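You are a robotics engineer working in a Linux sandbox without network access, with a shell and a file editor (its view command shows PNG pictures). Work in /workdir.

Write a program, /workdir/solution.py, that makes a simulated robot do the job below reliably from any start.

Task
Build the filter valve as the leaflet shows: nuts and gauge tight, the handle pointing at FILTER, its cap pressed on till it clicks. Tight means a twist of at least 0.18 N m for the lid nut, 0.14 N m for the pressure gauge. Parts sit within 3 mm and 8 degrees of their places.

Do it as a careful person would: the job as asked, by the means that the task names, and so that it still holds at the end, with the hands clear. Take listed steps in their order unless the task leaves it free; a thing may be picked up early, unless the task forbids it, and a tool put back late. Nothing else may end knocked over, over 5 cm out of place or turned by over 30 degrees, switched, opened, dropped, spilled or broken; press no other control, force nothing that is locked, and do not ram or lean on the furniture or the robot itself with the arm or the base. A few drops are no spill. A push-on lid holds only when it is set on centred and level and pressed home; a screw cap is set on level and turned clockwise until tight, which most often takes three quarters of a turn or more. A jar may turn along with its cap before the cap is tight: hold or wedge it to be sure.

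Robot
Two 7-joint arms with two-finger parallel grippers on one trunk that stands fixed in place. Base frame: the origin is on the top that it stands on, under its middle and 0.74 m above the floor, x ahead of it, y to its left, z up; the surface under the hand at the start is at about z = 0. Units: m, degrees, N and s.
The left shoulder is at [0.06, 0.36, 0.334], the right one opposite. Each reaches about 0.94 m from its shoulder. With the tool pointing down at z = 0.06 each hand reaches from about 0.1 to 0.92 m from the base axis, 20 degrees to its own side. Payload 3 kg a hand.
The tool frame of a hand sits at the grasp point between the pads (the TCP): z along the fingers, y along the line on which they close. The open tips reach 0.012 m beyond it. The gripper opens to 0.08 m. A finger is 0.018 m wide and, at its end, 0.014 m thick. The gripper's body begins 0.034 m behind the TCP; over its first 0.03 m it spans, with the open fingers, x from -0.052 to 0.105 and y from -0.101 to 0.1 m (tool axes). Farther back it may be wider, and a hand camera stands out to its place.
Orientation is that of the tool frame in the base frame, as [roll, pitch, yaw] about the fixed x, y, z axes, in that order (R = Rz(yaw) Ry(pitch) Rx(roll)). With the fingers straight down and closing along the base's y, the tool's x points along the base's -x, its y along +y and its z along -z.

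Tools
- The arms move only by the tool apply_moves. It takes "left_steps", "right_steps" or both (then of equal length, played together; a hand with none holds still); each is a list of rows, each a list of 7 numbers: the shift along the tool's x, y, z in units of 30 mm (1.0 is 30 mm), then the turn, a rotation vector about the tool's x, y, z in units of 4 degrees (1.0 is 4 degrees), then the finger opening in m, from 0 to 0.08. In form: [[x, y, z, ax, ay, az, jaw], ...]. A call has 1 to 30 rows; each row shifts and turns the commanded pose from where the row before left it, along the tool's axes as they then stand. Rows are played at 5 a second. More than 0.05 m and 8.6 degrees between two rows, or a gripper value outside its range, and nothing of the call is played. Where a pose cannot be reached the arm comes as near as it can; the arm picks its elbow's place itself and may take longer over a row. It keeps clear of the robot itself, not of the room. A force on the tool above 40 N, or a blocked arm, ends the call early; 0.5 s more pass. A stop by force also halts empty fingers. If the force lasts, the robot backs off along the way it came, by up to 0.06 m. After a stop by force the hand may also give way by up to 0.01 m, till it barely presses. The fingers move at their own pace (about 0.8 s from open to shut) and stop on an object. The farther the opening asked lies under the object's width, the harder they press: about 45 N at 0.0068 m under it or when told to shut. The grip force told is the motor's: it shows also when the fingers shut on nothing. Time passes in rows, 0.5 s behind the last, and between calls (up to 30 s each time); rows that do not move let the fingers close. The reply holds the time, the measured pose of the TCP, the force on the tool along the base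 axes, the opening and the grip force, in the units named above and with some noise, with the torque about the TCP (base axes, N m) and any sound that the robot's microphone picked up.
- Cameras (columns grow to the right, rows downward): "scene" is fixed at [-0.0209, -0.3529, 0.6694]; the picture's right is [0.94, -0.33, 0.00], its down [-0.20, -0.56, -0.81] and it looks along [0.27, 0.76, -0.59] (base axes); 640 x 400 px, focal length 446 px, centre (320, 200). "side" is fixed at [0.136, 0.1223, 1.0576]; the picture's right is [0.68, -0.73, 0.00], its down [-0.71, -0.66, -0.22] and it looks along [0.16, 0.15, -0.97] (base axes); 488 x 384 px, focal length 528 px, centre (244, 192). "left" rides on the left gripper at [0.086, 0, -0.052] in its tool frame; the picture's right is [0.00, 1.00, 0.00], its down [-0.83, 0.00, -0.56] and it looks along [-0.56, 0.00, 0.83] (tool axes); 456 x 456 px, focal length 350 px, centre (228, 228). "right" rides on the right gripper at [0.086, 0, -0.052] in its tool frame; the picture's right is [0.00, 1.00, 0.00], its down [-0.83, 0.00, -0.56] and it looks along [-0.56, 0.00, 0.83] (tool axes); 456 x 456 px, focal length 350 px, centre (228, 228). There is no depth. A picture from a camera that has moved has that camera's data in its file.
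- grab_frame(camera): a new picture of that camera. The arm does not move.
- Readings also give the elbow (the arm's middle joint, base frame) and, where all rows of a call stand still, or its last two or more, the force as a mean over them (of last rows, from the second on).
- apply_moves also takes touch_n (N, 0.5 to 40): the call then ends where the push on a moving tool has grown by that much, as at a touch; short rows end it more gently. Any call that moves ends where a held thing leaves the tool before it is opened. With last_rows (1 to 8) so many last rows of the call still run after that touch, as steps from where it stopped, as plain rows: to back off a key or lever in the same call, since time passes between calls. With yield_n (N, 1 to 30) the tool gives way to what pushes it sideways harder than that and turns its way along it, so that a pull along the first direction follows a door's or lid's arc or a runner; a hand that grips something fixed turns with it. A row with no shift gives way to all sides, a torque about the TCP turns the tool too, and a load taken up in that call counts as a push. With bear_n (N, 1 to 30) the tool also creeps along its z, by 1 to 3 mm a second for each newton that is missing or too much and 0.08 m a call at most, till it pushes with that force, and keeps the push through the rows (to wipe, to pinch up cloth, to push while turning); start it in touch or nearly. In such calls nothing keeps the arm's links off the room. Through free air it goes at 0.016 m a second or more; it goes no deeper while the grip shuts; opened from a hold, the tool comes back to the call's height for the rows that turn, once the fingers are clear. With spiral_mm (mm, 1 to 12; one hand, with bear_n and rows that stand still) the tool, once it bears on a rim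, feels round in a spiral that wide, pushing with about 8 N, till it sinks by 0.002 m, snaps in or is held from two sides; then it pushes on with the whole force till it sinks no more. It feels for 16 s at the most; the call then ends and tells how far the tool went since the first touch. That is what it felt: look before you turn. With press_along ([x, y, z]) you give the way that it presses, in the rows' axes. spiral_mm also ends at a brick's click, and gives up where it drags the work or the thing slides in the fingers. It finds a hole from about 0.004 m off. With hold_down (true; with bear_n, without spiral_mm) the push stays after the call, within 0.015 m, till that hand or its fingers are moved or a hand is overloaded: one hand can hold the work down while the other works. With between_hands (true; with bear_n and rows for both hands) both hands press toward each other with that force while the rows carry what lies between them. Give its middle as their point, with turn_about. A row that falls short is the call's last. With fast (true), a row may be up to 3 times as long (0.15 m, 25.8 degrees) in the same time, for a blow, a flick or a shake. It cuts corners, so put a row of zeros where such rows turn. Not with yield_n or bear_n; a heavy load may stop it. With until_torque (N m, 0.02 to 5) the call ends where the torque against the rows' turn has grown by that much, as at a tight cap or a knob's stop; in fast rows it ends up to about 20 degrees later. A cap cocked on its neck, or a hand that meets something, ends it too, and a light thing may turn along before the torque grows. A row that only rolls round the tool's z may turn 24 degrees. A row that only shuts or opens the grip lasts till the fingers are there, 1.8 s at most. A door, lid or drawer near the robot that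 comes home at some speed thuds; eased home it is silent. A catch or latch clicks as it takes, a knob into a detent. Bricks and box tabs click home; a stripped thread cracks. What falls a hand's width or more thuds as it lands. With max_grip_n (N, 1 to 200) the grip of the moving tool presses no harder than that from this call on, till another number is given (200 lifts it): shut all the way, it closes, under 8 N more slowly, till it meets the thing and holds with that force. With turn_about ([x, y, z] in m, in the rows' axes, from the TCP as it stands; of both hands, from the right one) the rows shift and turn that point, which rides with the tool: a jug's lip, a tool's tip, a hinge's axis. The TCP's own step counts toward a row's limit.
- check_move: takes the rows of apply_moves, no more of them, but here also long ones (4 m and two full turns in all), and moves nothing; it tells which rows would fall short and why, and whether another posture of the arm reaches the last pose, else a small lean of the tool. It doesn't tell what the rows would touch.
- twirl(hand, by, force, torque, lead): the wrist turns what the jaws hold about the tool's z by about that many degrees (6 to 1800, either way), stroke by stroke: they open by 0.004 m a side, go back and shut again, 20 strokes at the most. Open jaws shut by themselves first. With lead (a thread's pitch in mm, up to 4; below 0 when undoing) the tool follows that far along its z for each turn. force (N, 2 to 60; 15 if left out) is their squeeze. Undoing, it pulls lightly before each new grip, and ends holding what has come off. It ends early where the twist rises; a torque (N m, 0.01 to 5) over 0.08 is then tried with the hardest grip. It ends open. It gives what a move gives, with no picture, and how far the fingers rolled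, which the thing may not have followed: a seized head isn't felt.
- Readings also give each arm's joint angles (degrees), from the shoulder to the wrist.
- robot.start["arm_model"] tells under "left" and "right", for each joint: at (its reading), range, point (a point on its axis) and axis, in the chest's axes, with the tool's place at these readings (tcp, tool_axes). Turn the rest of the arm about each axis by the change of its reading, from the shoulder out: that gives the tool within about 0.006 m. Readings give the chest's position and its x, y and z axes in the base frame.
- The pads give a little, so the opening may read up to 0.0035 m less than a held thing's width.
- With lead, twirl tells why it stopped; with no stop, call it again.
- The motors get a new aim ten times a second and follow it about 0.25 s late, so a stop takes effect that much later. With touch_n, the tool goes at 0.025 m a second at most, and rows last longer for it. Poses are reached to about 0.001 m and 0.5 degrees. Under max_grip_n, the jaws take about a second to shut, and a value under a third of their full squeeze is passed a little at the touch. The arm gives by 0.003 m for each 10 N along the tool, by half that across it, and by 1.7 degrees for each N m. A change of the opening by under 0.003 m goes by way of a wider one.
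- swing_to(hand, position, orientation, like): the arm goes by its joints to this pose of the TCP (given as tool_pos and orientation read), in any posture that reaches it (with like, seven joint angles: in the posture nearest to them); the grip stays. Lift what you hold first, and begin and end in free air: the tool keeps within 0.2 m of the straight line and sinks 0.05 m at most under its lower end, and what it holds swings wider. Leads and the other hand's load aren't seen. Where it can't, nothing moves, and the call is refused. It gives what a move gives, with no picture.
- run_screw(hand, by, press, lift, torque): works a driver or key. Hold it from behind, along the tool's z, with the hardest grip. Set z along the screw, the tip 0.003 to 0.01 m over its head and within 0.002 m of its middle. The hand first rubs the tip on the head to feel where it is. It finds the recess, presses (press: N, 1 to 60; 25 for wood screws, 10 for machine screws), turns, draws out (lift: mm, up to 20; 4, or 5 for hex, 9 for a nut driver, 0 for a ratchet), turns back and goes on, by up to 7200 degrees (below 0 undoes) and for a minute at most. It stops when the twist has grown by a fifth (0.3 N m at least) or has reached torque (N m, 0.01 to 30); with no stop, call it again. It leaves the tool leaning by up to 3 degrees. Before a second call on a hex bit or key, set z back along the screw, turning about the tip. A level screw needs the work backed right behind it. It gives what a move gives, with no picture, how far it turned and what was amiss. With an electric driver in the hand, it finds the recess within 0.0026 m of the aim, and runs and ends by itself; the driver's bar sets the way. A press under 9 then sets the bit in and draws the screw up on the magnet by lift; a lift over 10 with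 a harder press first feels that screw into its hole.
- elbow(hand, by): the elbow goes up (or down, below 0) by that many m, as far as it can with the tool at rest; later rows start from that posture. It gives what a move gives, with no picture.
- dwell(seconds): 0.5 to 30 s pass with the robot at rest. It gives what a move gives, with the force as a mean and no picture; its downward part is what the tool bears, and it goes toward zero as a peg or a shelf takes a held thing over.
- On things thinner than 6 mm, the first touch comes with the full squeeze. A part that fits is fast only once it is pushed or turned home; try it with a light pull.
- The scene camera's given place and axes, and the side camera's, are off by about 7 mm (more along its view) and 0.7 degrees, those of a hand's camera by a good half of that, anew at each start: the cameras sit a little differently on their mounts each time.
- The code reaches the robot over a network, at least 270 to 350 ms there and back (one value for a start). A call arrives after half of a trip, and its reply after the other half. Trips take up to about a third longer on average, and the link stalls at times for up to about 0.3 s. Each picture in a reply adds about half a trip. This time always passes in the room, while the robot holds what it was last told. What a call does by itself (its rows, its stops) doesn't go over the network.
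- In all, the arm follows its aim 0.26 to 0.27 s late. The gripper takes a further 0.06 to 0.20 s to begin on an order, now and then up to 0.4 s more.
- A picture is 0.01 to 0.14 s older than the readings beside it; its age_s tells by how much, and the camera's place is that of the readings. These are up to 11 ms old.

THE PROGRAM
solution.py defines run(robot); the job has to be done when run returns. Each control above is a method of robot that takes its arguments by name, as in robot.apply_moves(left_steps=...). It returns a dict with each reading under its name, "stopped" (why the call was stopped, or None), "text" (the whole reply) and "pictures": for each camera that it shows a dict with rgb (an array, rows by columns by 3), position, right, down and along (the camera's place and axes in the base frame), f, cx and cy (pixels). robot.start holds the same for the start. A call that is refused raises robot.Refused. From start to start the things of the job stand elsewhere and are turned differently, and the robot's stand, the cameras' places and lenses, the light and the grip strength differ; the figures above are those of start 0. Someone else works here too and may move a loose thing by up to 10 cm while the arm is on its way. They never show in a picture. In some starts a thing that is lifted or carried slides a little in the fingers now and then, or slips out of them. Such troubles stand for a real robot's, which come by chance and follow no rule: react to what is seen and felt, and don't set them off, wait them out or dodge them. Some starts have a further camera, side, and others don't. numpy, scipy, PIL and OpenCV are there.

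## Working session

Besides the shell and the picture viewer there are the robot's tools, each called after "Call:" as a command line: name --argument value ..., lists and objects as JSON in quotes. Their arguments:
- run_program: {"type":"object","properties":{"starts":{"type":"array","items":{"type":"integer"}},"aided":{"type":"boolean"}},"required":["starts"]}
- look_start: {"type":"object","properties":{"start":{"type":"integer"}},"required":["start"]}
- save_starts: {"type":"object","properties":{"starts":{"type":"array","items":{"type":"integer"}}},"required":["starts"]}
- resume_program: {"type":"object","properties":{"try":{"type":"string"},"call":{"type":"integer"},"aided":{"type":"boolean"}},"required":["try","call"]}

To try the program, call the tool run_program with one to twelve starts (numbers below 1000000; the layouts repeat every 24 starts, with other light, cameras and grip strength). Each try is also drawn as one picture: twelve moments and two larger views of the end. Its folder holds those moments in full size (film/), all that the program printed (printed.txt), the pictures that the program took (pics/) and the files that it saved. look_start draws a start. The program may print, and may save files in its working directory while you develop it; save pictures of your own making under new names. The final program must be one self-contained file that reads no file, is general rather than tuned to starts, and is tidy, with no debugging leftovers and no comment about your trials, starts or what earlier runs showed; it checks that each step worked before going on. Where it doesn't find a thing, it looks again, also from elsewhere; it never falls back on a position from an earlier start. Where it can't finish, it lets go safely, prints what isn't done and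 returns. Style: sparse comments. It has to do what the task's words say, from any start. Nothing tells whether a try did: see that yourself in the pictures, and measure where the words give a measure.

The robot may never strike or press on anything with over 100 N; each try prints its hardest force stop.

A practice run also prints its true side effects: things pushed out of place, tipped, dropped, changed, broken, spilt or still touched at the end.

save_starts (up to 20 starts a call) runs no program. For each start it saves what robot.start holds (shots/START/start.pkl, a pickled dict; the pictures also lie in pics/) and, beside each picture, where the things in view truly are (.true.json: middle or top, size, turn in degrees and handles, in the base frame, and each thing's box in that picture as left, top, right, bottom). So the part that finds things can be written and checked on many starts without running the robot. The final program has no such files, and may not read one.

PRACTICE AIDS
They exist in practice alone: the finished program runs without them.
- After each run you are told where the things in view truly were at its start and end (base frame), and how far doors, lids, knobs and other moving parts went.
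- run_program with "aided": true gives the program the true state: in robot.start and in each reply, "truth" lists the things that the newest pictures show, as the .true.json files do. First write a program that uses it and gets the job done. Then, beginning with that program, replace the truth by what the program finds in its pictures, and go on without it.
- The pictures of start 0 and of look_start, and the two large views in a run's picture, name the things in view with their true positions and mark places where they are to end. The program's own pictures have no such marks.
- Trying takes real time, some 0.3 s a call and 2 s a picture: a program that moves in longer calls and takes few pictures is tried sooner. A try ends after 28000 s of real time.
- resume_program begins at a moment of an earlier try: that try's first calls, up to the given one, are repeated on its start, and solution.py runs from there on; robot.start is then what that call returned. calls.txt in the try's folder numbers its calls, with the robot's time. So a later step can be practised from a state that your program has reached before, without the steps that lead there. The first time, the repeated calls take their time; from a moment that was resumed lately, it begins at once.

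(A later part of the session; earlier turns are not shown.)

```bash
cd /workdir && cat src/55_hands.py
```

```text
# ---------------------------------------------------------------- picking and placing

# In mm: width between the pads, height of the TCP and of the pads' contact over the foot, lowest fingertip height.
Grasp = namedtuple("Grasp", "width height contact lowest")
GRASPS = {"gasket": Grasp(22, 18.6, 11.5, 6.2), "rotor": Grasp(10.5, 88, 85, 1.2), "seat": Grasp(34.6, 13.4, 4.5, 1.2),
          "spring": Grasp(29.4, 15, 10, 1.2), "lid": Grasp(49, 55, 49, 1.2), "nut": Grasp(24.6, 15, 9, 1.2),
          "gauge": Grasp(42, 26, 21, 1.2), "collar": Grasp(42.6, 13.4, 4.5, 1.2), "handle": Grasp(30, 15, 10, 1.2),
          "cap": Grasp(24.6, 13.4, 6.5, 1.2)}
STEM_GRASP = Grasp(15, 73, 68, 1.2)
LEANS = (0, -10, 10, -20, 20, 26, -30, -40, -50)
PLAY = 0.012
KEYED = ("gasket", "rotor", "lid", "handle")


def grasp_poses(part, grasp, R, opening, shift=0.0):
    """Hover and grip poses for the given tool axes; `shift` sets the pads back from the part's middle."""
    p = part.at(z=grasp.contact) - (grasp.height - grasp.contact) / 1000 * R[:, 2] - shift * R[:, 2] * [1, 1, 0]
    p[2] = max(p[2], grasp.lowest / 1000 - (finger_points(opening) @ R[2]).min())
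    return descent(p, R, 0.035 if part.kind == "rotor" else 0.06)


class Handler(Lookout):
    def proper_grasps(self, part, opening):
        """Grasps from straight above, from which the part can be fitted."""
        yaws = part.yaw + np.array([90, 270]) if part.kind in ("rotor", "handle") else np.arange(0, 360, 15)
        costs = np.zeros(len(yaws))
        if part.kind in ("lid", "handle"):
            there = self.body.at(z=200)
            slacks = [self.arm.kin.slack(self.arm.kin.postures(there, R)).min(1).max(initial=0)
                      for R in tool_axes(yaws - part.yaw + self.body.yaw)]
            costs = 3 * np.clip(1 - np.array(slacks) / 30, 0, 1) ** 2
        grasp = GRASPS[part.kind]
        return [Option(grasp_poses(part, grasp, R, opening), cost, (grasp, True)) for R, cost in zip(tool_axes(yaws), costs)]

    def makeshift_grasps(self, part, opening):
        """Grasps for a part that lies awkwardly, good only for standing it up elsewhere."""
        grasp, axis = STEM_GRASP if part.kind == "rotor" else GRASPS[part.kind], part.R[:, 2]
        if part.kind == "handle":
            yaws, rolls = heading(part.R[:, 1]) + np.array([0, 180]), (0, -8, 8, -15, 15, -22, 22)
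        else:
            yaws, rolls = heading(axis) + np.arange(0, 360, 15), (0,)
        options = []
        for lean, roll in ((lean, roll) for lean in LEANS for roll in rolls):
            for R in tool_axes(yaws, lean, roll):
                x, y, z = axis @ R
                if abs(y) > 0.4:
                    continue
                shortfall = max(abs(wrap(np.degrees(np.arctan2(-x, -z)) + 13)) - 37, 0)
                for shift in (0, 0.004) if abs(lean) > 25 and part.upright else (0,):
                    poses = grasp_poses(part, grasp, R, opening, shift)
                    if part.upright or distance((poses[1][0] + PALM @ R.T - part.p) @ part.R, part.shape.solids, 0.01).min() > 0.005:
                        cost = 3 + abs(lean) / 20 + 6 * abs(y) + shortfall / 6 + 300 * shift
                        options.append(Option(poses, cost, (grasp, False)))
        return options

    def pick(self, part):
        """Grip and lift a loose part."""
        arm, kind = self.arm, part.kind
        opening = max(GRASPS[kind].width, STEM_GRASP.width) / 1000 + PLAY + 0.006 * (not part.upright)
        options = self.makeshift_grasps(part, opening) + (self.proper_grasps(part, opening) if part.upright else [])
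        ((hover, _), (p, R)), _, (grasp, proper) = arm.approach(options, opening, skip=[part])
        back = np.linalg.norm(hover - p)
        if part.upright:
            p, R = self.aim_at(part, p, R, kind == "handle" or (kind == "rotor" and proper))
        arm.move(p - 0.03 * R[:, 2], R, jaw=opening)
        if arm.line(p - (arm.pose[0] - arm.aim[0]) * [1, 1, 0], step=0.005, touch_n=5):
            if np.linalg.norm(arm.pose[0] - p) > 0.002:
                raise Misplaced(part, "the fingers met something")
        place, axes = arm.pose
        arm.grip(0.0)
        note("gripped", kind, proper, arm.gap * 1000, arm.read("gripper_force"), arm.read("ft_force"), "tilt", np.degrees(np.arccos(-R[2, 2])))
        if abs(arm.gap * 1000 - grasp.width) > (4 if proper else 6):
            raise Misplaced(part, f"the fingers did not close on the {kind} as they should")
        held_axes = axes.T @ part.R
        if not part.upright:
            held_axes = from_rotvec(np.degrees(held_axes[1, 2]) * np.cross([0, 1, 0], held_axes[:, 2])) @ held_axes
        contact = axes.T @ (part.at(z=grasp.contact) - place) * [1, 0, 1]
        self.carry(part, contact - held_axes[:, 2] * grasp.contact / 1000, held_axes, grasp.width)
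        if proper:
            self.learn_hold(arm.shot())
        arm.draw_back(back)

    def aim_at(self, part, p, R, follow_turn):
        """Measure the part from the hovering hand, and correct the grip pose for it."""
        self.arm.grip(0.08)
        place, yaw = part.p, part.yaw
        quality = settle(self.arm.shot(), part, 0.009, [self.body])
        note("located", part.kind, part.p, part.yaw, quality, "moved", (part.p - place)[:2] * 1000, wrap(part.yaw - yaw, PERIODS.get(part.kind, 1)))
        if quality < 0.35:
            part.p = place
            raise Misplaced(part, f"the {part.kind} has been moved")
        spin = wrap(part.yaw - yaw, PERIODS[part.kind]) if follow_turn else 0.0
        if abs(spin) > 10:
            raise Trouble(f"the {part.kind} has been turned")
        return part.p + turn(2, spin) @ (p - place), turn(2, spin) @ R

    def carry(self, part, offset, axes, width):
        self.held, self.hold, self.width = part, (offset, axes), width
        self.sure, self.looks = part.upright, None
        self.room.parts.remove(part)
        self.arm.load, self.arm.upward = offset + part.shape.footprint @ axes.T, axes[:, 2]

    def empty_hand(self):
        self.held, self.arm.load = None, np.zeros((0, 3))

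    def pick_any(self, kind):
        """Pick the handiest part of a kind; if a neighbour hems it in, that one is put elsewhere first."""
        for part in sorted(self.loose(kind), key=lambda part: np.linalg.norm(part.p - self.body.p)):
            try:
                return self.pick(part)
            except OutOfReach:
                if self.held:
                    raise
        others = [other for other in self.room.parts if other is not part]
        hand = part.p + np.vstack([reach * unit(ALL_YAWS[::3]) + [0, 0, z] for reach, z in ((0.03, 0.005), (0.07, 0.05))])
        gaps = [distance((hand - other.p) @ other.R, other.shape.solids, 0.1).min() for other in others]
        if min(gaps) > 0.02 or others[np.argmin(gaps)] is self.body:
            raise OutOfReach(f"the {kind} cannot be reached")
        self.pick(others[np.argmin(gaps)])

    def take(self, kind):
        """Get a part of this kind properly into the hand."""
        for _ in range(8):
            if self.held and self.held.kind == kind and self.looks:
                return
            if self.held:
                self.set_aside()
            self.find_missing(kind)
            self.pick_any(kind)
        raise Trouble(f"the {kind} cannot be taken upright")

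    def resting_grip(self):
        """Tool axes and height that set the held part down as upright as the table allows, or else on its side."""
        offset, axes = self.hold
        hand, hull = np.vstack([PALM, finger_points(self.arm.gap + PLAY)]), offset + self.held.shape.hull @ axes.T
        for tilt in np.outer([0, 8, 16, 24, 32, 90, 100, 110, 120], [1, -1]).ravel():
            R = from_rotvec(tilt * axes[1]) @ axes.T
            lowest_hand, lowest_part = (hand @ R[2]).min() - 0.001, (hull @ R[2]).min()
            if R[2, 2] < -0.62 and lowest_hand > lowest_part - 0.003:
                return R, -min(lowest_hand, lowest_part)
        return tool_axes(0), -min((hull @ tool_axes(0)[2]).min(), -0.013)

    def set_aside(self):
        """Put the held part down where the upright hand can take it."""
        arm, part = self.arm, self.held
        axes, height = self.resting_grip()
        spots = self.room.grid[::3, ::3].reshape(-1, 3)
        reach = np.linalg.norm((spots - arm.kin.shoulder)[:, :2], axis=1)
        spots, reach = (a[(reach > 0.27) & (reach < 0.6) & (spots[:, 0] > 0.14)] for a in (spots, reach))
        room = np.minimum(self.room.clearance(spots + [0, 0, 0.004]) - part.shape.radius,
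                          self.room.clearance(spots + [0, 0, 0.05]) - 0.07)
        cost = (3 * np.clip(1 - room / 0.05, 0, 2) ** 2 + np.linalg.norm(spots - arm.pose[0], axis=1)
                + 10 * np.maximum(0.33 - reach, 0) + 10 * np.maximum(0.2 - spots[:, 0], 0))
        options = []
        for k in [k for k in np.argsort(cost) if room[k] > 0.006][:16]:
            for R in turn(2, ALL_YAWS[::2]) @ axes:
                p = self.tool_for(spots[k], R) * [1, 1, 0] + [0, 0, height]
                options.append(Option([(p + [0, 0, 0.04], R), (p, R)], cost[k]))
        arm.approach(options, arm.gap + PLAY)
        self.put_down()

    def put_down(self):
        """Lower the held part on to the table and let go of it."""
        arm, part = self.arm, self.held
        for height, step, touch in ((0.006, 0.008, 5), (-0.003, 0.001, 3)):
            self.held_at(arm.pose)
            drop = (part.p[2] + part.shape.hull @ part.R[2]).min() - height
            if drop > 0.001 and arm.line(arm.aim[0] - [0, 0, drop], step=step, ease=step > 0.001, touch_n=touch):
                break
        self.check_grip()
        self.held_at(arm.pose)
        note("put down", part.kind, part.p * 1000, part.R[2, 2])
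        if self.sure:
            part.p, part.R = part.p * [1, 1, 0], turn(2, part.yaw)
            self.room.parts.append(part)
        else:
            self.last_seen[part.kind] = [part.p]
        self.let_go(0.05)

    def let_go(self, rise):
        self.arm.grip(min(self.arm.gap + PLAY, 0.08))
        self.empty_hand()
        self.arm.draw_back(rise)

    def seen_slide(self, shot, slides, spins):
        """How far the held part shows out along the fingers, its axes there and the quality of the match."""
        part, R = self.held_at(shot.tool), shot.tool[1]
        start = part.p
        search(shot, part, np.outer(slides, R[:, 2]) / 1000, turn(2, spins if part.kind in PERIODS else [0]))
        quality = fit([shot], part, [1, 2] + [4] * (part.kind == "handle") + [5] * (part.kind in PERIODS), frame=R)
        return (part.p - start) @ R[:, 2], R.T @ part.R, quality

    def learn_hold(self, shot):
        """Remember how the part shows in the fingers while it still stands on the table."""
        offset, axes = self.hold
        spins = np.arange(-180, 180, 15) if self.held.kind == "spring" else [0]
        slide, seen, quality = self.seen_slide(shot, [-0.5, 0, 0.5], spins)
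        self.hold = offset, axes @ turn(2, heading((axes.T @ seen)[:, 0]))
        self.looks = np.clip(slide, -0.001, 0.001), quality
        note("hold", self.held.kind, offset * 1000, "seen", slide * 1000, rotvec(seen @ axes.T).round(1), quality)

    def check_hold(self, shot):
        """Follow the part if it has slid in the fingers."""
        (offset, axes), (bias, usual) = self.hold, self.looks
        spins = np.arange(-30, 31, 15) if self.held.kind == "spring" else np.arange(-4, 5, 2)
        slide, seen, quality = self.seen_slide(shot, np.arange(-3, 12.1, 0.4), spins)
        twist = rotvec(seen @ axes.T)
        note("slid", self.held.kind, (slide - bias) * 1000, twist.round(1), quality, usual)
        if quality < 0.55 * usual:
            self.sure, self.looks = False, None
            raise Trouble(f"the {self.held.kind} does not sit in the fingers as it should")
        self.hold = (offset + [0, 0, (slide - bias) * (abs(slide - bias) > 0.0008)],
                     from_rotvec(twist * [0, abs(twist[1]) > 1.5, 1]) @ axes)

    def check_grip(self):
        if self.arm.gap * 1000 < 0.6 * self.width:
            raise Trouble(f"the {self.held.kind} slipped out of the fingers")

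    def tool_for(self, foot, R):
        return foot - R @ self.hold[0]

    def foot_height(self):
        p, R = self.arm.pose
        return 1000 * (p + R @ self.hold[0])[2]

    def level(self, R):
        """The tool's axes nearest to R in which the held part is upright and turned like the body."""
        axes = R @ self.hold[1]
        yaw = heading((axes[:, 0] + np.cross(axes[:, 1], [0, 0, 1])))
        if self.held.kind in KEYED:
            yaw += wrap(self.body.yaw - yaw, PERIODS[self.held.kind])
        return turn(2, yaw) @ self.hold[1].T

    def bring(self, kind, spot, entry, final, sweep=0):
        """Hover with a part over a spot of the body, turned like the body; returns the tool's axes."""
        self.take(kind)
        arm, body = self.arm, self.body
        yaws = body.yaw + np.arange(0, 360, PERIODS[kind]) if kind in KEYED else ALL_YAWS
        options = [Option(stroke_poses(self.tool_for(body.at(*spot, final), R), R, (entry - final + 24) / 1000, sweep))
                   for R in turn(2, yaws) @ self.hold[1].T]
        R = arm.approach(options, arm.gap + PLAY, skip=[body] * (not sweep)).poses[0][1]
        arm.move(*arm.aim)
        shot = arm.shot()
        self.check_grip()
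        self.check_hold(shot)
        self.measure_body(shot)
        return self.level(R)

    def lower(self, spot, R, gates, final, press):
        """Lower the held part over `spot`, slowly at the heights where it has to enter; tells whether it touched."""
        arm, lag = self.arm, np.zeros(3)
        stages = [(gates[0] + 13, 3), (gates[0] + 5, 2)]
        for gate in gates:
            stages += [(gate + 3, 3), (gate - 3, 1)]
        stages += [(final + 2.5, 3), (final - 5, 1)] if press else [(final, 3)]
        for z, step in stages:
            if self.foot_height() < z + 2.2:
                continue
            goal = self.tool_for(self.body.at(*spot, z), R)
            stopped = arm.line(goal - lag, R, step=step / 1000, ease=False, touch_n=8)
            note("  down", float(z), self.foot_height(), ((arm.pose[0] - goal) * 1000)[:2].round(1), arm.read("ft_force"), bool(stopped))
            if stopped:
                self.check_grip()
                return True
            lag = 0.5 * (arm.pose[0] - arm.aim[0]) * [1, 1, 0]
        return False

    def bear(self, R, angles=(0, 0, 0, 0), **how):
        """Bear on the held part, turning it by the given angles; tells whether it sank."""
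        arm, before = self.arm, self.foot_height()
        foot = arm.aim[0] + arm.aim[1] @ self.hold[0]
        stops = [(self.tool_for(foot, axes), axes, arm.jaw) for axes in turn(2, angles) @ R]
        arm.call("apply_moves", **arm.rows(stops), **how)
        arm.aim = arm.pose
        note("  bore", str(how), float(angles[-1]), before, self.foot_height(), (arm.pose[0] + arm.pose[1] @ self.hold[0] - foot)[:2] * 1000, rotvec(arm.pose[1] @ R.T).round(1), arm.read("ft_force"))
        self.check_grip()
        return self.foot_height() < before - 1.2

    def coax(self, R, keyed):
        """Get a stuck part to sink, by giving way or by turning it to and fro."""
        return self.bear(R, bear_n=8, yield_n=2) or keyed and any(
            self.bear(R, np.linspace(first, last, abs(last - first) + 1), bear_n=3)
            for first, last in ((0, 3), (3, -3), (-3, 7), (7, -7), (-7, 14), (14, -14), (-14, 0)))

    def insert(self, spot, R, gates, final, press=True):
        """Lower the held part till it rests at `final` mm, or with no `press` till it is there in free air."""
        arm, kind = self.arm, self.held.kind
        for _ in range(4):
            if not self.lower(spot, R, gates, final, press) and press:
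                raise Trouble(f"the {kind} met nothing where it should rest")
            if self.foot_height() > final + 1.5:
                self.check_hold(arm.shot())
            if self.foot_height() > final + 1.5:
                if not self.coax(R, kind in ("gasket", "lid", "handle") and self.foot_height() < gates[0] - 4):
                    break
                self.body.p = self.body.p + (self.held_at(arm.pose).p - self.body.at(*spot)) * [1, 1, 0]
                R = turn(2, rotvec(arm.pose[1] @ R.T)[2]) @ R
            if self.foot_height() < final + 1.5:
                return R
        raise Trouble(f"the {kind} did not go into its place")

    def stand_off(self, height):
        """Let go, rise till the TCP is `height` mm over the table and take a picture."""
        self.let_go(height / 1000 - self.arm.aim[0][2])
        self.arm.grip(0.08)
        return self.arm.shot()


def stroke_poses(p, R, back, sweep):
    """Down to a place, and there clockwise through `sweep` degrees."""
    return [(p + [0, 0, back], R)] + [(p, turn(2, -angle) @ R) for angle in np.arange(0, sweep + 1, 30)]
```

```bash
cd /workdir && cat src/60_job.py
```

```text
# ---------------------------------------------------------------- moving and holding the body

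# Where the right hand can hold the body: place and width (mm).
HOLDS = {"post": ((*POST, 50), 21.6), "port": ((0, 85, 31), 49)}
PARKED = np.array([-50.0, -35, 0, 125, 0, 90, -45])
RETIRED = np.array([-25.0, -25, 0, 135, 0, 70, -45])


class Mover(Handler):
    def __init__(self, robot):
        super().__init__(robot)
        self.steadied, self.poor_places = None, []

    def reach(self, places, arm=None):
        return np.linalg.norm((places - (arm or self.arm).kin.shoulder)[..., :2], axis=-1)

    def retire(self):
        """Take the empty left hand up and out of the right one's way."""
        if not self.held and abs(self.arm.q - RETIRED).max() > 10:
            self.arm.travel(RETIRED)

    def park_helper(self):
        helper = self.helper
        if self.steadied:
            self.retire()
            helper.grip(min(helper.gap + PLAY, 0.08))
            self.steadied, helper.aim = None, helper.pose
            helper.draw_back(0.06)
        if abs(helper.q - PARKED).max() > 25 and not helper.travel(PARKED):
            raise Trouble("the right arm cannot be parked")

    def body_grips(self):
        """Ways to grip the body, as tool poses in its frame, and their width: by the rim, or by the lid's tower."""
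        if "lid" in self.fitted:
            return [(np.array([0, 0, 0.119]), R) for R in tool_axes(ALL_YAWS[::2])], 49
        return [(0.0575 * unit(side) + [0, 0, 0.066], tool_axes(side + way)) for side in (0, 90, 180, 270)
                for way in (90, -90)], 5

    def body_way(self, place, spin, lifts):
        """Poses of the body along a clear arc round the arm's stand, or None."""
        body, base, foot = self.body, self.arm.kin.shoulder * [1, 1, 0], self.body.shape.footprint
        length = np.linalg.norm(place - body.p)
        share = np.linspace(0, 1, int(max(length / 0.013, abs(spin) / 7)) + 2)
        bearings = heading(body.p - base) + share * wrap(heading(place - base) - heading(body.p - base))
        axes = turn(2, body.yaw + share * spin)
        for lift in lifts:
            for bow in (0.0, 0.12 * length, 0.2 * length):
                radii = np.interp(share, [0, 1], [self.reach(body.p), self.reach(place)]) - bow * np.sin(np.pi * share)
                middles = base + radii[:, None] * unit(bearings) + [0, 0, lift]
                gaps = self.room.clearance(middles[:, None] + foot @ axes.transpose(0, 2, 1), [body], 0.01)
                if gaps.min() > min(0.007, gaps[0].min() - 0.001) and radii.min() > min(0.27, radii[0] - 0.001):
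                    return list(zip(middles, axes))
        return None

    def body_ways(self, places, yaws, lifts):
        """Clear ways to the roomiest and nearest of the given poses, with their costs."""
        body = self.body
        outline = places[:, None] + body.shape.footprint @ turn(2, yaws).transpose(0, 2, 1)
        room = self.room.clearance(outline + [0, 0, 0.004], [body], 0.05).min(1)
        above = self.room.clearance(places[:, None] + 0.18 * unit(ALL_YAWS[::3]) + [0, 0, 0.122], self.room.parts).min(1)
        cost = (3 * np.clip(1 - room / 0.05, 0, 1) ** 2 + np.clip(1 - above / 0.03, 0, 2) ** 2 + 3 * (above < 0.004)
                + 2 * np.linalg.norm(places - body.p, axis=1) + abs(wrap(yaws - body.yaw)) / 400)
        ways = []
        for k in [k for k in np.argsort(cost) if room[k] > 0.01][:80]:
            short = wrap(yaws[k] - body.yaw)
            for spin in [short] + [short - 360 * np.sign(short)] * int(abs(short) > 120):
                way = self.body_way(places[k], spin, lifts)
                if way:
                    ways.append((way, cost[k] + 10 * way[0][0][2]))
            if len(ways) >= 6:
                break
        return ways

    def move_body(self, places, yaws):
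        """Carry the body to one of the given poses; while its lid is loose it is only slid."""
        arm, body = self.arm, self.body
        self.park_helper()
        loose_lid = "lid" in self.fitted and sum(kind == "nut" and at[2] < 77 for kind, at in self.fitted.values()) < 3
        grips, width = self.body_grips()
        options = []
        for way, cost in self.body_ways(places, yaws, (0.0,) if loose_lid else (0.008, 0.026, 0.04)):
            onward = [way[int(k)] for k in np.linspace(0, len(way) - 1, 6).round()]
            options += [Option(descent(body.p + body.R @ at, body.R @ axes, 0.05) + [(p + R @ at, R @ axes) for p, R in onward],
                               cost, (way, at, axes)) for at, axes in grips]
        way, at, axes = arm.approach(options, width / 1000 + PLAY, skip=[body]).detail
        arm.grip(0.08)
        self.measure_body(arm.shot())
        p, R = body.p + body.R @ at, body.R @ axes
        arm.move(p + [0, 0, 0.03], R, jaw=width / 1000 + PLAY + 0.004)
        if arm.line(p, step=0.005, touch_n=5):
            raise BodyMoved("the fingers met something")
        arm.grip(0.0)
        note("gripped the body", arm.gap * 1000, "goal", way[-1][0], heading(way[-1][1][:, 0]))
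        if abs(arm.gap * 1000 - width) > 3.5:
            raise BodyMoved("the fingers did not close on the body as they should")
        self.carry(body, -axes.T @ at, axes.T, width)
        arm.move(p + [0, 0, way[0][0][2]], step=0.006)
        if arm.play([(p + R @ at, R @ axes, 0.0) for p, R in way + way[-1:]]):
            raise Trouble("the valve was stopped on its way")
        self.put_down()
        arm.grip(0.08)
        self.measure_body(arm.shot())

    def free_places(self, nearest):
        places = self.room.grid[::2, ::2].reshape(-1, 3)
        usable = (self.reach(places) > nearest) & (self.reach(places) < 0.6) & (places[:, 0] > 0.18)
        for poor in self.poor_places:
            usable &= np.linalg.norm(places - poor, axis=1) > 0.04
        return places[usable]

    def shift_body(self, nearest=0.35):
        """Set the body on a roomier place close by."""
        places, turns = self.free_places(nearest), (0, -25, 25, -50, 50)
        places = places[np.linalg.norm(places - self.body.p, axis=1) < 0.22]
        self.move_body(np.repeat(places, len(turns), 0), self.body.yaw + np.tile(turns, len(places)))

    def steady(self, name):
        """Have the right hand hold the body, after setting it where both arms reach it."""
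        if self.steadied == name:
            return
        self.park_helper()
        helper, body, (at, width) = self.helper, self.body, HOLDS[name]

        def suits(places, yaws, slack):
            toward = helper.kin.shoulder - places
            askew = wrap(yaws + heading(at) - np.degrees(np.arctan2(toward[..., 1], toward[..., 0])))
            return ((abs(askew) < 16 + 400 * slack) & (self.reach(places) > 0.39 - slack)
                    & (abs(self.reach(places, helper) - 0.575) < 0.135 + slack))

        if not suits(body.p, body.yaw, 0.015):
            places = self.free_places(0.36)
            places, yaws = np.repeat(places, 24, 0), np.tile(np.arange(0, 360, 15), len(places))
            self.move_body(*(a[suits(places, yaws, 0.0)] for a in (places, yaws)))
        self.retire()
        options = [Option(descent(body.at(*at), tool_axes(body.yaw + heading(at), lean), 0.06), abs(lean - 28) / 10)
                   for lean in (10, 16, 20, 24, 28, 32, 36)]
        p, R = helper.approach(options, (width + 16) / 1000).poses[1]
        helper.grip((width + 16) / 1000)
        self.steadied = name
        helper.move(p - 0.03 * R[:, 2])
        if helper.line(p, step=0.005, touch_n=5):
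            raise BodyMoved("the right hand met something")
        helper.grip(0.0, 25)
        note("steadied", helper.gap * 1000, helper.read("ft_force"), helper.q)
        if abs(helper.gap * 1000 - width) > 3.5:
            raise BodyMoved("the right hand did not close on the body as it should")


# ---------------------------------------------------------------- the job

AXIS, STEM_TOP, CAP_SEAT = (0, 0), 149.5, 142
# name: kind, heights at which it has to enter, height where the hand leaves it, height where it ends (mm)
STACK = {"gasket": ("gasket", [66], 44, 44), "rotor": ("rotor", [66], 49, 49),
         "lower seat": ("seat", [STEM_TOP - 5], 108, 73), "spring": ("spring", [STEM_TOP - 5], 108, 81),
         "upper seat": ("seat", [STEM_TOP - 5], 108, 100), "lid": ("lid", [104, 76], 60, 60),
         "collar": ("collar", [STEM_TOP - 5], 116, 116), "handle": ("handle", [STEM_TOP - 5], 124, 124)}
# Heights (mm) of the stud's top, of the part set on and of the part home; its torque (N m) and squeeze (N);
# where the body is held meanwhile.
Thread = namedtuple("Thread", "kind spot top rest seat torque squeeze hold")
THREADS = {**{f"nut {k + 1}": Thread("nut", stud, 82, 78.8, 74, 0.27, 200, "post" if stud[1] > 0 else "port")
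              for k, stud in enumerate(STUDS)},
           "gauge": Thread("gauge", POST, 68.5, 66.3, 61.6, 0.24, 20, "port")}
PITCH, SWEEP, TRIES = 1.25, 90, 8


class Job(Mover):
    def begin(self):
        for arm in (self.arm, self.helper):
            p = arm.aim[0]
            arm.move([min(p[0], 0.5), p[1], max(p[2], 0.36)], step=0.04, ease=False, jaw=0.08)
        self.park_helper()
        self.survey()

    def make_room(self):
        """Shift the body if it stands too near the arm, or too near something tall for the hand to turn the nuts."""
        if "lid" in self.fitted and not all(self.arm.plans(self.turning_options(name), 0.036)
                                            for name in THREADS if name != "gauge"):
            self.shift_body(max(0.37, min(self.reach(self.body.p) + 0.02, 0.4)))
        elif self.reach(self.body.p) < 0.29:
            self.shift_body(0.33)

    def stack(self, name):
        """Fit a part on the valve's axis; returns how far it is turned from the body."""
        (kind, gates, left_at, ends_at), shot = STACK[name], None
        if name not in self.fitted:
            R = self.bring(kind, AXIS, 1000 * self.body.shape.height, left_at)
            self.insert(AXIS, R, gates, left_at, left_at == ends_at)
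            self.record(name, kind, (*AXIS, ends_at))
            shot = self.stand_off(1000 * self.body.shape.height + 25)
        return self.confirm(name, shot)[1]

    def reach_for(self, options, at, grasp):
        """Bring the open fingers round a fitted part; returns the tool's axes."""
        arm, opening = self.arm, grasp.width / 1000 + PLAY
        R = arm.approach(options, opening).poses[0][1]
        arm.grip(0.08)
        self.measure_body(arm.shot())
        p = self.body.at(*at[:2], at[2] + grasp.height)
        arm.move(p + [0, 0, 0.025], jaw=opening)
        if arm.line(p - (arm.pose[0] - arm.aim[0]) * [1, 1, 0], step=0.005, touch_n=5):
            raise Trouble("the fingers met something")
        return R

    def fit_handle(self):
        """Fit the handle and turn it till it points at FILTER."""
        arm, grasp, at = self.arm, GRASPS["handle"], (*AXIS, STACK["handle"][3])
        for _ in range(3):
            twist = self.stack("handle")
            if abs(twist) < 3.5:
                return
            options = [Option(descent(self.body.at(z=at[2] + grasp.height), R, 0.04))
                       for R in tool_axes(self.body.yaw + twist + np.array([90, 270]))]
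            R = self.reach_for(options, at, grasp)
            arm.grip(0.0)
            arm.play([(arm.aim[0], axes, 0.0) for axes in turn(2, np.linspace(0, -twist, 8)) @ R])
            self.let_go(0.04)
        raise Trouble("the handle does not point at FILTER")

    def holds_fast(self):
        """Whether the held part resists a light pull."""
        arm, (p, R) = self.arm, self.arm.aim
        for lift in (0.003, 0.006):
            arm.play([(p + [0, 0, lift], R, 0.0)] * 4)
            if arm.read("ft_force")[2] < -3:
                arm.line(p, step=0.002, ease=False, touch_n=8)
                return True
        return False

    def turning_options(self, name):
        thread = THREADS[name]
        p = self.body.at(*thread.spot, thread.seat + GRASPS[thread.kind].height)
        return [Option(stroke_poses(p, R, 0.03, SWEEP)) for R in tool_axes(ALL_YAWS)]

    def turn_till(self, stops, torque, squeeze):
        stopped = self.arm.play(stops, until_torque=torque, max_grip_n=squeeze)
        note("  turned", len(stops), torque, self.arm.read("ft_force"), self.arm.read("moment"), self.arm.gap * 1000, str(stopped))
        if stopped and "torque" not in stopped:
            raise Trouble("the turning hand was stopped")
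        return bool(stopped)

    def strokes(self, thread, R, count):
        """Screw the part down by quarter turns with a new grip for each; tells whether it met resistance."""
        grasp, p, stops = GRASPS[thread.kind], self.arm.aim[0], []
        opening = grasp.width / 1000 + 0.008
        for _ in range(count):
            poses = [(p, R @ turn(2, angle)) for angle in np.linspace(0, SWEEP, 5)]
            p = np.r_[p[:2], max(p[2] - PITCH * SWEEP / 360e3, (thread.seat + grasp.height) / 1000)]
            stops += [(*pose, 0.0) for pose in poses + poses[-1:]] + [(*pose, opening) for pose in poses[::-1] + [(p, R)]]
        return self.turn_till(stops, 0.1, thread.squeeze)

    def regrip(self, thread, p, R):
        """Open, and turn back to the start of a stroke."""
        angle, opening = rotvec(R.T @ self.arm.aim[1])[2], GRASPS[thread.kind].width / 1000 + 0.008
        back = [(self.arm.aim[0], axes, opening) for axes in self.arm.aim[1] @ turn(2, np.linspace(0, -angle, int(abs(angle) / 23) + 2))]
        if self.arm.play(back + [(p, R, opening)] * 2):
            raise Trouble("the fingers met something")

    def start_thread(self, name):
        """Set a nut or the gauge on its stud and screw it most of the way down."""
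        thread = THREADS[name]
        kind, spot, grasp = thread.kind, thread.spot, GRASPS[thread.kind]
        if name in self.fitted:
            height = self.confirm(name, leeway=6)[0]
            R = self.reach_for(self.turning_options(name), (*spot, height), grasp)
        else:
            R, height = self.bring(kind, spot, thread.top, thread.seat, SWEEP), thread.rest
            try:
                self.insert(spot, R, [thread.top], height)
            except Trouble:
                if not self.holds_fast():
                    raise
            self.record(name, kind, (*spot, height))
            self.empty_hand()
            R = tool_axes(heading(self.arm.aim[1][:, 0]))
            self.regrip(thread, self.body.at(*spot, height + grasp.height), R)
        count = int(max(height - thread.seat - 0.9, 0) / PITCH * 360 / SWEEP)
        any(self.strokes(thread, R, 2) for _ in range(count // 2))
        self.record(name, kind, (*spot, thread.seat + 1))
        height = self.confirm(name, self.stand_off(STEM_TOP - 15), 5.5)[0]
        self.record(name, kind, (*spot, max(height, thread.seat)))
        if height > thread.rest - 1.8:
            raise Trouble(f"the {kind} has not run down its thread")

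    def tighten(self, name):
        """Turn a nut or the gauge home with the body held, till it meets its torque twice running."""
        arm, thread = self.arm, THREADS[name]
        if name not in self.fitted:
            self.start_thread(name)
        self.steady(thread.hold)
        R = self.reach_for(self.turning_options(name), self.fitted[name][1], GRASPS[thread.kind])
        p = np.r_[arm.aim[0][:2], (thread.seat + GRASPS[thread.kind].height) / 1000]

        def wring(torque):
            angles = np.arange(rotvec(R.T @ arm.aim[1])[2], SWEEP, 3.0)
            return self.turn_till([(p, axes, 0.0) for axes in R @ turn(2, angles)], torque, thread.squeeze)

        if not any(self.strokes(thread, R, 2) for _ in range(8)):
            raise Trouble(f"the {thread.kind} turns without coming tight")
        for share in (1.0, 1.0, 0.82, 0.82):
            self.regrip(thread, p, R)
            if wring(share * thread.torque) and wring(0.82 * thread.torque):
                break
        else:
            raise Trouble(f"the {thread.kind} does not come tight")
        self.record(name, thread.kind, (*thread.spot, thread.seat))
        self.confirm(name, self.stand_off(STEM_TOP - 15))

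    def press_cap(self):
        arm, shot = self.arm, None
        if "cap" not in self.fitted:
            R = self.bring("cap", AXIS, STEM_TOP, CAP_SEAT)
            arm.heard = False
            self.lower(AXIS, R, [STEM_TOP], CAP_SEAT, True)
            if not arm.heard:
                self.check_hold(arm.shot())
                if self.foot_height() < STEM_TOP - 1:
                    arm.line(arm.aim[0] - [0, 0, 0.014], step=0.001, ease=False, touch_n=24)
            note("cap", arm.heard, self.foot_height())
            if not arm.heard and not self.holds_fast():
                raise Trouble("the cap did not click")
            self.record("cap", "cap", (*AXIS, CAP_SEAT))
            shot = self.stand_off(STEM_TOP + 40)
        self.confirm("cap", shot)

    # ------------------------------------------------------------ running the steps

    def back_out(self):
        """After a mishap: draw the hand clear, and notice whether the part is still in it."""
        arm, part = self.arm, self.held
        arm.aim = arm.pose
        arm.play([(*arm.aim, 0.0 if part else min(arm.gap + PLAY, 0.08))] * 3)
        p, R = arm.aim
        if part and arm.gap * 1000 < 0.6 * self.width:
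            self.last_seen[part.kind] = [p]
            if part is self.body:
                part.p, part.R = self.held_at(arm.aim).p * [1, 1, 0], turn(2, part.yaw)
                self.room.parts.append(part)
            self.empty_hand()
        elif part and part is self.body:
            return self.put_down()
        near = self.body and np.linalg.norm((p - self.body.p)[:2]) < 0.13
        clear = (self.body.shape.height if near else 0.05) + 0.025 + (self.hold[0][2] if self.held else 0.012)
        if p[2] < clear:
            arm.line(p - min(clear - p[2], 0.14) * R[:, 2], step=0.005)
        if not self.held:
            arm.grip(0.08)

    def recover(self, trouble, attempt):
        """Get back to where a step can be tried again, in another way if that can be done."""
        self.arm.tried.append(self.arm.target)
        if isinstance(trouble, Misplaced):
            self.room.parts.remove(trouble.part)
            self.last_seen[trouble.part.kind] = [trouble.part.p]
        elif isinstance(trouble, BodyMoved):
            self.last_seen["body"] = []
        self.back_out()
        self.park_helper()
        if self.body is None:
            return
        cramped = isinstance(trouble, OutOfReach) and (attempt or not self.held)
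        if self.held and (attempt % 2 or isinstance(trouble, (BodyMoved, OutOfReach))):
            self.set_aside()
        self.find_missing()
        if cramped:
            self.poor_places.append(self.body.p)
            self.shift_body()

    def attempt(self, step, *names):
        trouble, self.arm.tried = None, []
        for attempt in range(TRIES):
            try:
                if trouble:
                    self.recover(trouble, attempt - 1)
                return step(*names)
            except Missing:
                raise
            except Trouble as new:
                note("TROUBLE", step.__name__, *names, str(new))
                trouble = new
        raise trouble

    def withdraw(self):
        """Put down whatever is still held and take both hands clear."""
        for action in (self.back_out, self.park_helper, lambda: self.held and self.set_aside(),
                       lambda: self.held and self.put_down(), self.retire):
            with suppress(Trouble):
                action()

    def steps(self):
        nuts = [name for name in THREADS if name != "gauge"]
        return ([("finding the parts", self.begin), ("placing the body", self.make_room)]
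                + [(name, self.stack, name) for name in list(STACK)[:6]] + [("room for the nuts", self.make_room)]
                + [(name, self.start_thread, name) for name in nuts]
                + [(f"tightening {name}", self.tighten, name) for name in nuts[::-1]]
                + [("gauge", self.start_thread, "gauge"), ("tightening the gauge", self.tighten, "gauge"),
                   ("letting go of the body", self.park_helper), ("collar", self.stack, "collar"),
                   ("handle", self.fit_handle), ("cap", self.press_cap)])


def run(robot):
    job = Job(robot)
    steps = job.steps()
    try:
        while steps:
            job.attempt(*steps[0][1:])
            del steps[0]
        print("The filter valve is built.")
    except Trouble as trouble:
        print(f"Stopped because {trouble}. Not done: {', '.join(step[0] for step in steps)}.")
    finally:
        job.withdraw()


def note(*things):
    pass
```

```bash
cd /workdir && cat dev/devjob.py dev/kfake.py dev/t39.py; cat solution.py; cat lg.py
```

```text
import sys, time, pickle, numpy as np
import sol
from sol import *
LOG=open('log.txt','w',buffering=1); T0=time.time(); SHOTS=[]; CTX={}
def fmt(v):
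    if isinstance(v,np.ndarray): return '['+' '.join(fmt(float(x)) for x in v.ravel())+']'
    if isinstance(v,(float,np.floating)): return '%.4f'%v if abs(v)<1 and CTX.get('fine') else '%.3g'%v if abs(v)<1 else '%.1f'%v
    if isinstance(v,str): return v[:110]
    return str(v)
def note(*a):
    r=CTX.get('robot'); print('#%d/%d'%(r.n,len(SHOTS)-1) if r else '',*map(fmt,a),file=LOG)
sol.note=note
class Spy:
    def __init__(s,robot): s.r=robot; s.n=0; s.truth=robot.start.get('truth'); s.start=robot.start; s.Refused=robot.Refused; CTX['robot']=s; s.calls=open('spy.txt','w',buffering=1); s.gap=.08
    def __getattr__(s,name):
        def f(**k):
            t=time.time()
            try: r=getattr(s.r,name)(**k)
            except s.r.Refused as e: print('REFUSED',name,e,k if name=='swing_to' else '',file=s.calls); note('refused',name,str(e)); raise
            s.n+=1
            if r.get('truth'): s.truth=r['truth']
            s.gap=r.get('left_finger_gap',s.gap)
            if name=='grab_frame':
                p=dict(r['pictures'][k['camera']]); p.update(tag=str(s.n)+' '+sys._getframe(2).f_code.co_name,held=getattr(CTX['job'].held,'kind',None),truth=r.get('truth'),gap=s.gap,mount=CTX['job'].arm.mount.copy() if 'job' in CTX else None); SHOTS.append(p)
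            extra={a:b for a,b in r.items() if not a.startswith(('right_','chest','left joints')) and a not in('text','truth','pictures','left_elbow','taken')}
            print(s.n,name,'%.1fs'%(time.time()-t),{a:(len(b) if a.endswith('steps') else b) for a,b in k.items() if a not in('position','orientation','like')},extra,file=s.calls)
            for a,b in extra.items():
                if not a.startswith(('left_','clock','stopped','every row','right joints')): note('   >>',a,b)
            return r
        return f
def save(): pickle.dump(SHOTS,open('shots.pkl','wb')); note('real time',time.time()-T0)
KIND={'filter valve body':'body','spider gasket':'gasket','valve rotor':'rotor','spring seat':'seat','valve spring':'spring','valve lid':'lid','thrust collar':'collar','valve handle':'handle','lid nut':'nut','stem cap':'cap','pressure gauge':'gauge'}
OFF={'body':9.5,'lid':-3.5,'handle':-27.75}
def true_parts(truth):
    out=[]
    for t in truth:
        if t['name'] in KIND:
            k=KIND[t['name']]; p=Part(k,t['centre'],t['yaw']); p.p=p.at(0,OFF.get(k,0)); p.t=t; out.append(p)
    return out
def show_truth(*kinds):
    job=CTX['job']; T=true_parts(CTX['robot'].truth); b=[p for p in T if p.kind=='body']
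    b=b[0] if b else job.body
    note('TRUE body',b.p[:2]*1000,b.yaw,'|',*[f"{p.kind} {fmt((b.R.T@(p.p-b.p)*1000)[:2].round())} z{p.t['foot_top_z'][0]*1000:.0f}-{p.t['foot_top_z'][1]*1000:.0f} y{wrap(p.yaw-b.yaw):.0f} t{p.t['tilt']};" for p in T if p.kind in kinds and np.linalg.norm(p.p-b.p)<.12])
import os,glob
def checkpoint(name,J):
    r=CTX['robot']; J.arm.robot=J.helper.robot=None
    pickle.dump((J,r.n,r.truth,0),open(f'ck_{name}.pkl','wb')); J.arm.robot=J.helper.robot=r; None
def restore(run,name,robot):
    J,n,truth,sol_=pickle.load(open(f'/workdir/runs/{run}/ck_{name}.pkl','rb'))
    r=Spy(robot); r.n=n; r.truth=robot.start.get('truth') or truth; J.arm.robot=J.helper.robot=r; CTX['job']=J; return J,r
def truth_line():
    """true places of what is on the body"""
    show_truth(*[k for k in COUNTS if k!='body'])
def run_steps(J,r,first=0,last=99):
    import traceback
    try:
        for k,(label,step,*names) in enumerate(J.steps()):
            if k<first or k>last: continue
            note('=====',k,label,J.arm.state['clock'])
            J.attempt(step,*names)
            if r.truth and k: truth_line()
            checkpoint(str(k),J)
        note('DONE',J.arm.state['clock'])
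    except Trouble as e: note('GAVE UP',str(e))
    except Exception: print(traceback.format_exc(),file=LOG)
    finally: save()
def start(robot):
    r=Spy(robot); J=Job(r); CTX['job']=J; return J,r
from fake import *
import sys
def make(n,verbose=False):
    r=Fake(n); J=Job(r); A=J.arm; A.state.update(r.st('right',PARK)); J.room.parts=true_parts(layout(n)); J.room.set_heights(true_heights(J.room,n))
    J.body=b=[p for p in J.room.parts if p.kind=='body'][0]; J.middle=b.p; out=[]
    def play(stops,arm,**k):
        q=arm.q[None]
        for p,R,j in stops: q,ok=arm.kin.follow(q,p,R,1)
        arm.state.update(r.st(arm.hand,q[0])); arm.aim,arm.jaw=stops[-1][:2],stops[-1][2]
        f=sys._getframe(2)
        if not arm.jaw and not arm.was:
            while f.f_code.co_name not in('pick','move_body','steady','start_thread','tighten'): f=f.f_back
            arm.shut=(f.f_locals['grasp'].width if 'grasp' in f.f_locals else f.f_locals.get('width',24.6))/1000
        arm.state[arm.hand+"_finger_gap"]=arm.jaw or arm.shut; arm.was=not arm.jaw
    for a in(A,J.helper): a.shut=0; a.was=False; a.play=lambda s,a=a,**k:play(s,a); a.shot=lambda:None
    J.measure_body=J.check_hold=lambda *a:None; J.seen_on_body=lambda s,k,at,*a:(at[2],0,.9); sol.settle=lambda *a:.9
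    J.confirm=lambda name,*a,**k:(J.fitted[name][1][2],0)
    def lh(s): J.looks=(0,.9)
    J.learn_hold=lh
    J.turn_till=lambda *a,**k:True
    def lower(spot,R,gates,final,press):
        A.line(J.tool_for(b.at(*spot,final),R),R,ease=False); A.heard=True; return bool(press)
    J.lower=lower
    sw=r.swing_to; stat=[]
    def swing_to(hand,position,orientation,like):
        if J.held:
            q=np.linspace(A.q,like,6); p,R=A.kin.tool(q); stat.append((np.degrees(np.arccos((R@A.upward)[:,2].clip(-1,1))).max(),p[:,2].max()))
        return sw(hand,position,orientation,like)
    r.swing_to=swing_to
    def note(*a):
        if a[0]=='gripped the body': out.append('MOVE%s %d'%(a[3][:2].round(2),a[4]))
        if a[0]=='gripped' and not a[2]: out.append('%s-tilt%d'%(a[1],round(a[-1])))
        if a[0]=='TROUBLE': out.append('!%s:'%a[-2]+a[-1][:28])
    sol.note=note
    return r,J,out,stat
if __name__=='__main__':
  sol.TRIES=4
  for n in map(int,sys.argv[1:]):
    r,J,out,stat=make(n); t0=time.time()
    for label,step,*names in J.steps()[1:]:
        stat.clear(); k=len(out)
        try: J.attempt(step,*names)
        except Trouble as e:
            out.append('FAILED '+label); break
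        if stat and (max(s[0] for s in stat)>25 or max(s[1] for s in stat)>.3 or len(stat)>9): out.append('%s:%d/%d°/%d;'%(label.split()[-1][:3],len(stat),max(s[0] for s in stat),100*max(s[1] for s in stat)))
    print(n,J.middle[:2].round(2),*out,'swings',r.swings,'%.0fs'%(time.time()-t0),flush=True)
from kfake import *
np.set_printoptions(precision=0,suppress=True,linewidth=200)
r,J,out,stat=make(0); A=J.arm; Hh=J.helper; b=J.body; J.room.parts=[b]; J.room.set_heights(np.where(J.room.grid[...,0]>.87,.1,0))
for n in list(STACK)[:6]: J.record(n,STACK[n][0],(0,0,STACK[n][3]))
for n,t in THREADS.items():
    if n!='gauge': J.record(n,'nut',(*t.spot,75))
def why(name):
    res=[]
    for o in J.turning_options(name):
        pts=np.array([p+np.vstack([PALM,finger_points(.036)])@R.T for p,R in o.poses]); c=J.room.clearance(pts).min()
        if c<.0008: continue
        first=A.kin.postures(*o.poses[0])
        if not len(first): continue
        chain,good=[first],True
        for p,R in o.poses[1:]:
            q,ok=A.kin.follow(chain[-1],p,R); chain.append(q); good=good&ok
        chain=np.array(chain); good&=A.kin.slack(chain).min((0,2))>3
        if not good.any(): continue
        B=A.kin.balls(chain[:,good]); own=ball_gap(B,B,LIMB,TRUNK).min(0)-.038; oth=ball_gap(B,Hh.kin.balls(Hh.q),~TRUNK).min(0)
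        i=np.minimum(own,oth).argmax(); d=np.linalg.norm(B[:,i,:,None]-Hh.kin.balls(Hh.q),axis=-1)-BALL_RADIUS[:,None]-BALL_RADIUS; d[:,TRUNK]=9
        _,u,v=np.unravel_index(d.argmin(),d.shape)
        res.append((min(own[i],oth[i]),'yaw%d c%d own%d oth%d(%d/%d)'%(wrap(heading(o.poses[0][1][:,0])-b.yaw),c*1000,own[i]*1000,oth[i]*1000,BALL_LINK[u],BALL_LINK[v])))
    return max(res)[1] if res else '-'
def test(x,y,yaw,hold,leans=(16,28,36,44)):
    b.p=np.array([x,y,0]); b.R=turn(2,yaw); at,w=HOLDS[hold]; A.state.update(r.st('left',RETIRED))
    for lean in leans:
        Hh.state.update(r.st('right',PARKED))
        P=Hh.plans([Option(descent(b.at(*at),tool_axes(b.yaw+heading(at),lean),.06))],(w+16)/1000)
        for c,o,q in P[:2]:
            q=Hh.kin.follow(q[None],*o.poses[1])[0][0]; Hh.state.update(r.st('right',q))
            print(x,y,yaw,hold,'lean',lean,'%.1f'%c,q,*[n[-1]+': '+why(n) for n,t in THREADS.items() if t.hold==hold])
if __name__=='__main__':
    test(.344,.072,-45,'post');test(.344,.072,150,'port');test(.38,.12,150,'port');test(.34,.09,-45,'post');test(.44,.23,135,'port')
import sys; sys.path.insert(0,'/workdir/dev')
from devjob import *
def run(robot):
    run_steps(*start(robot))
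import sys,re
# lg.py run [from-step] [to-step] [-v]: compact log
f=[a for a in sys.argv[2:] if a[0]!='-']; lo=int(f[0]) if f else 0; hi=int(f[1]) if len(f)>1 else 99; v='-v' in sys.argv
step=0; t=[]; last=None; nref=0
for l in open('/workdir/runs/%s/log.txt'%sys.argv[1]):
    l=l.rstrip(); m=re.search(r'===== (\d+)',l)
    if m: step=int(m.group(1))
    if not lo<=step<=hi or 'stops so far' in l: continue
    if 'refused' in l: nref+=1; continue
    if nref: print('   refused x%d'%nref); nref=0
    if '  tighten' in l:
        w=l.replace('[','').replace(']','').split(); t.append('%s:%s'%(w[2],w[9])); continue
    if t: print('   tq',*t); t=[]
    if not v and (('  down' in l and 'False' in l) or ('  stroke' in l and l.endswith('None'))): continue
    if 'TRUE' in l:
        head,rest=l.split('|'); items=[i.strip() for i in rest.split(';') if i.strip()]
        new=[i for i in items if not last or i.split()[0]+i.split(' z')[1] not in last]; last=[i.split()[0]+i.split(' z')[1] for i in items]; l=head+'| '+'; '.join(new)
    print(l[:200])
```

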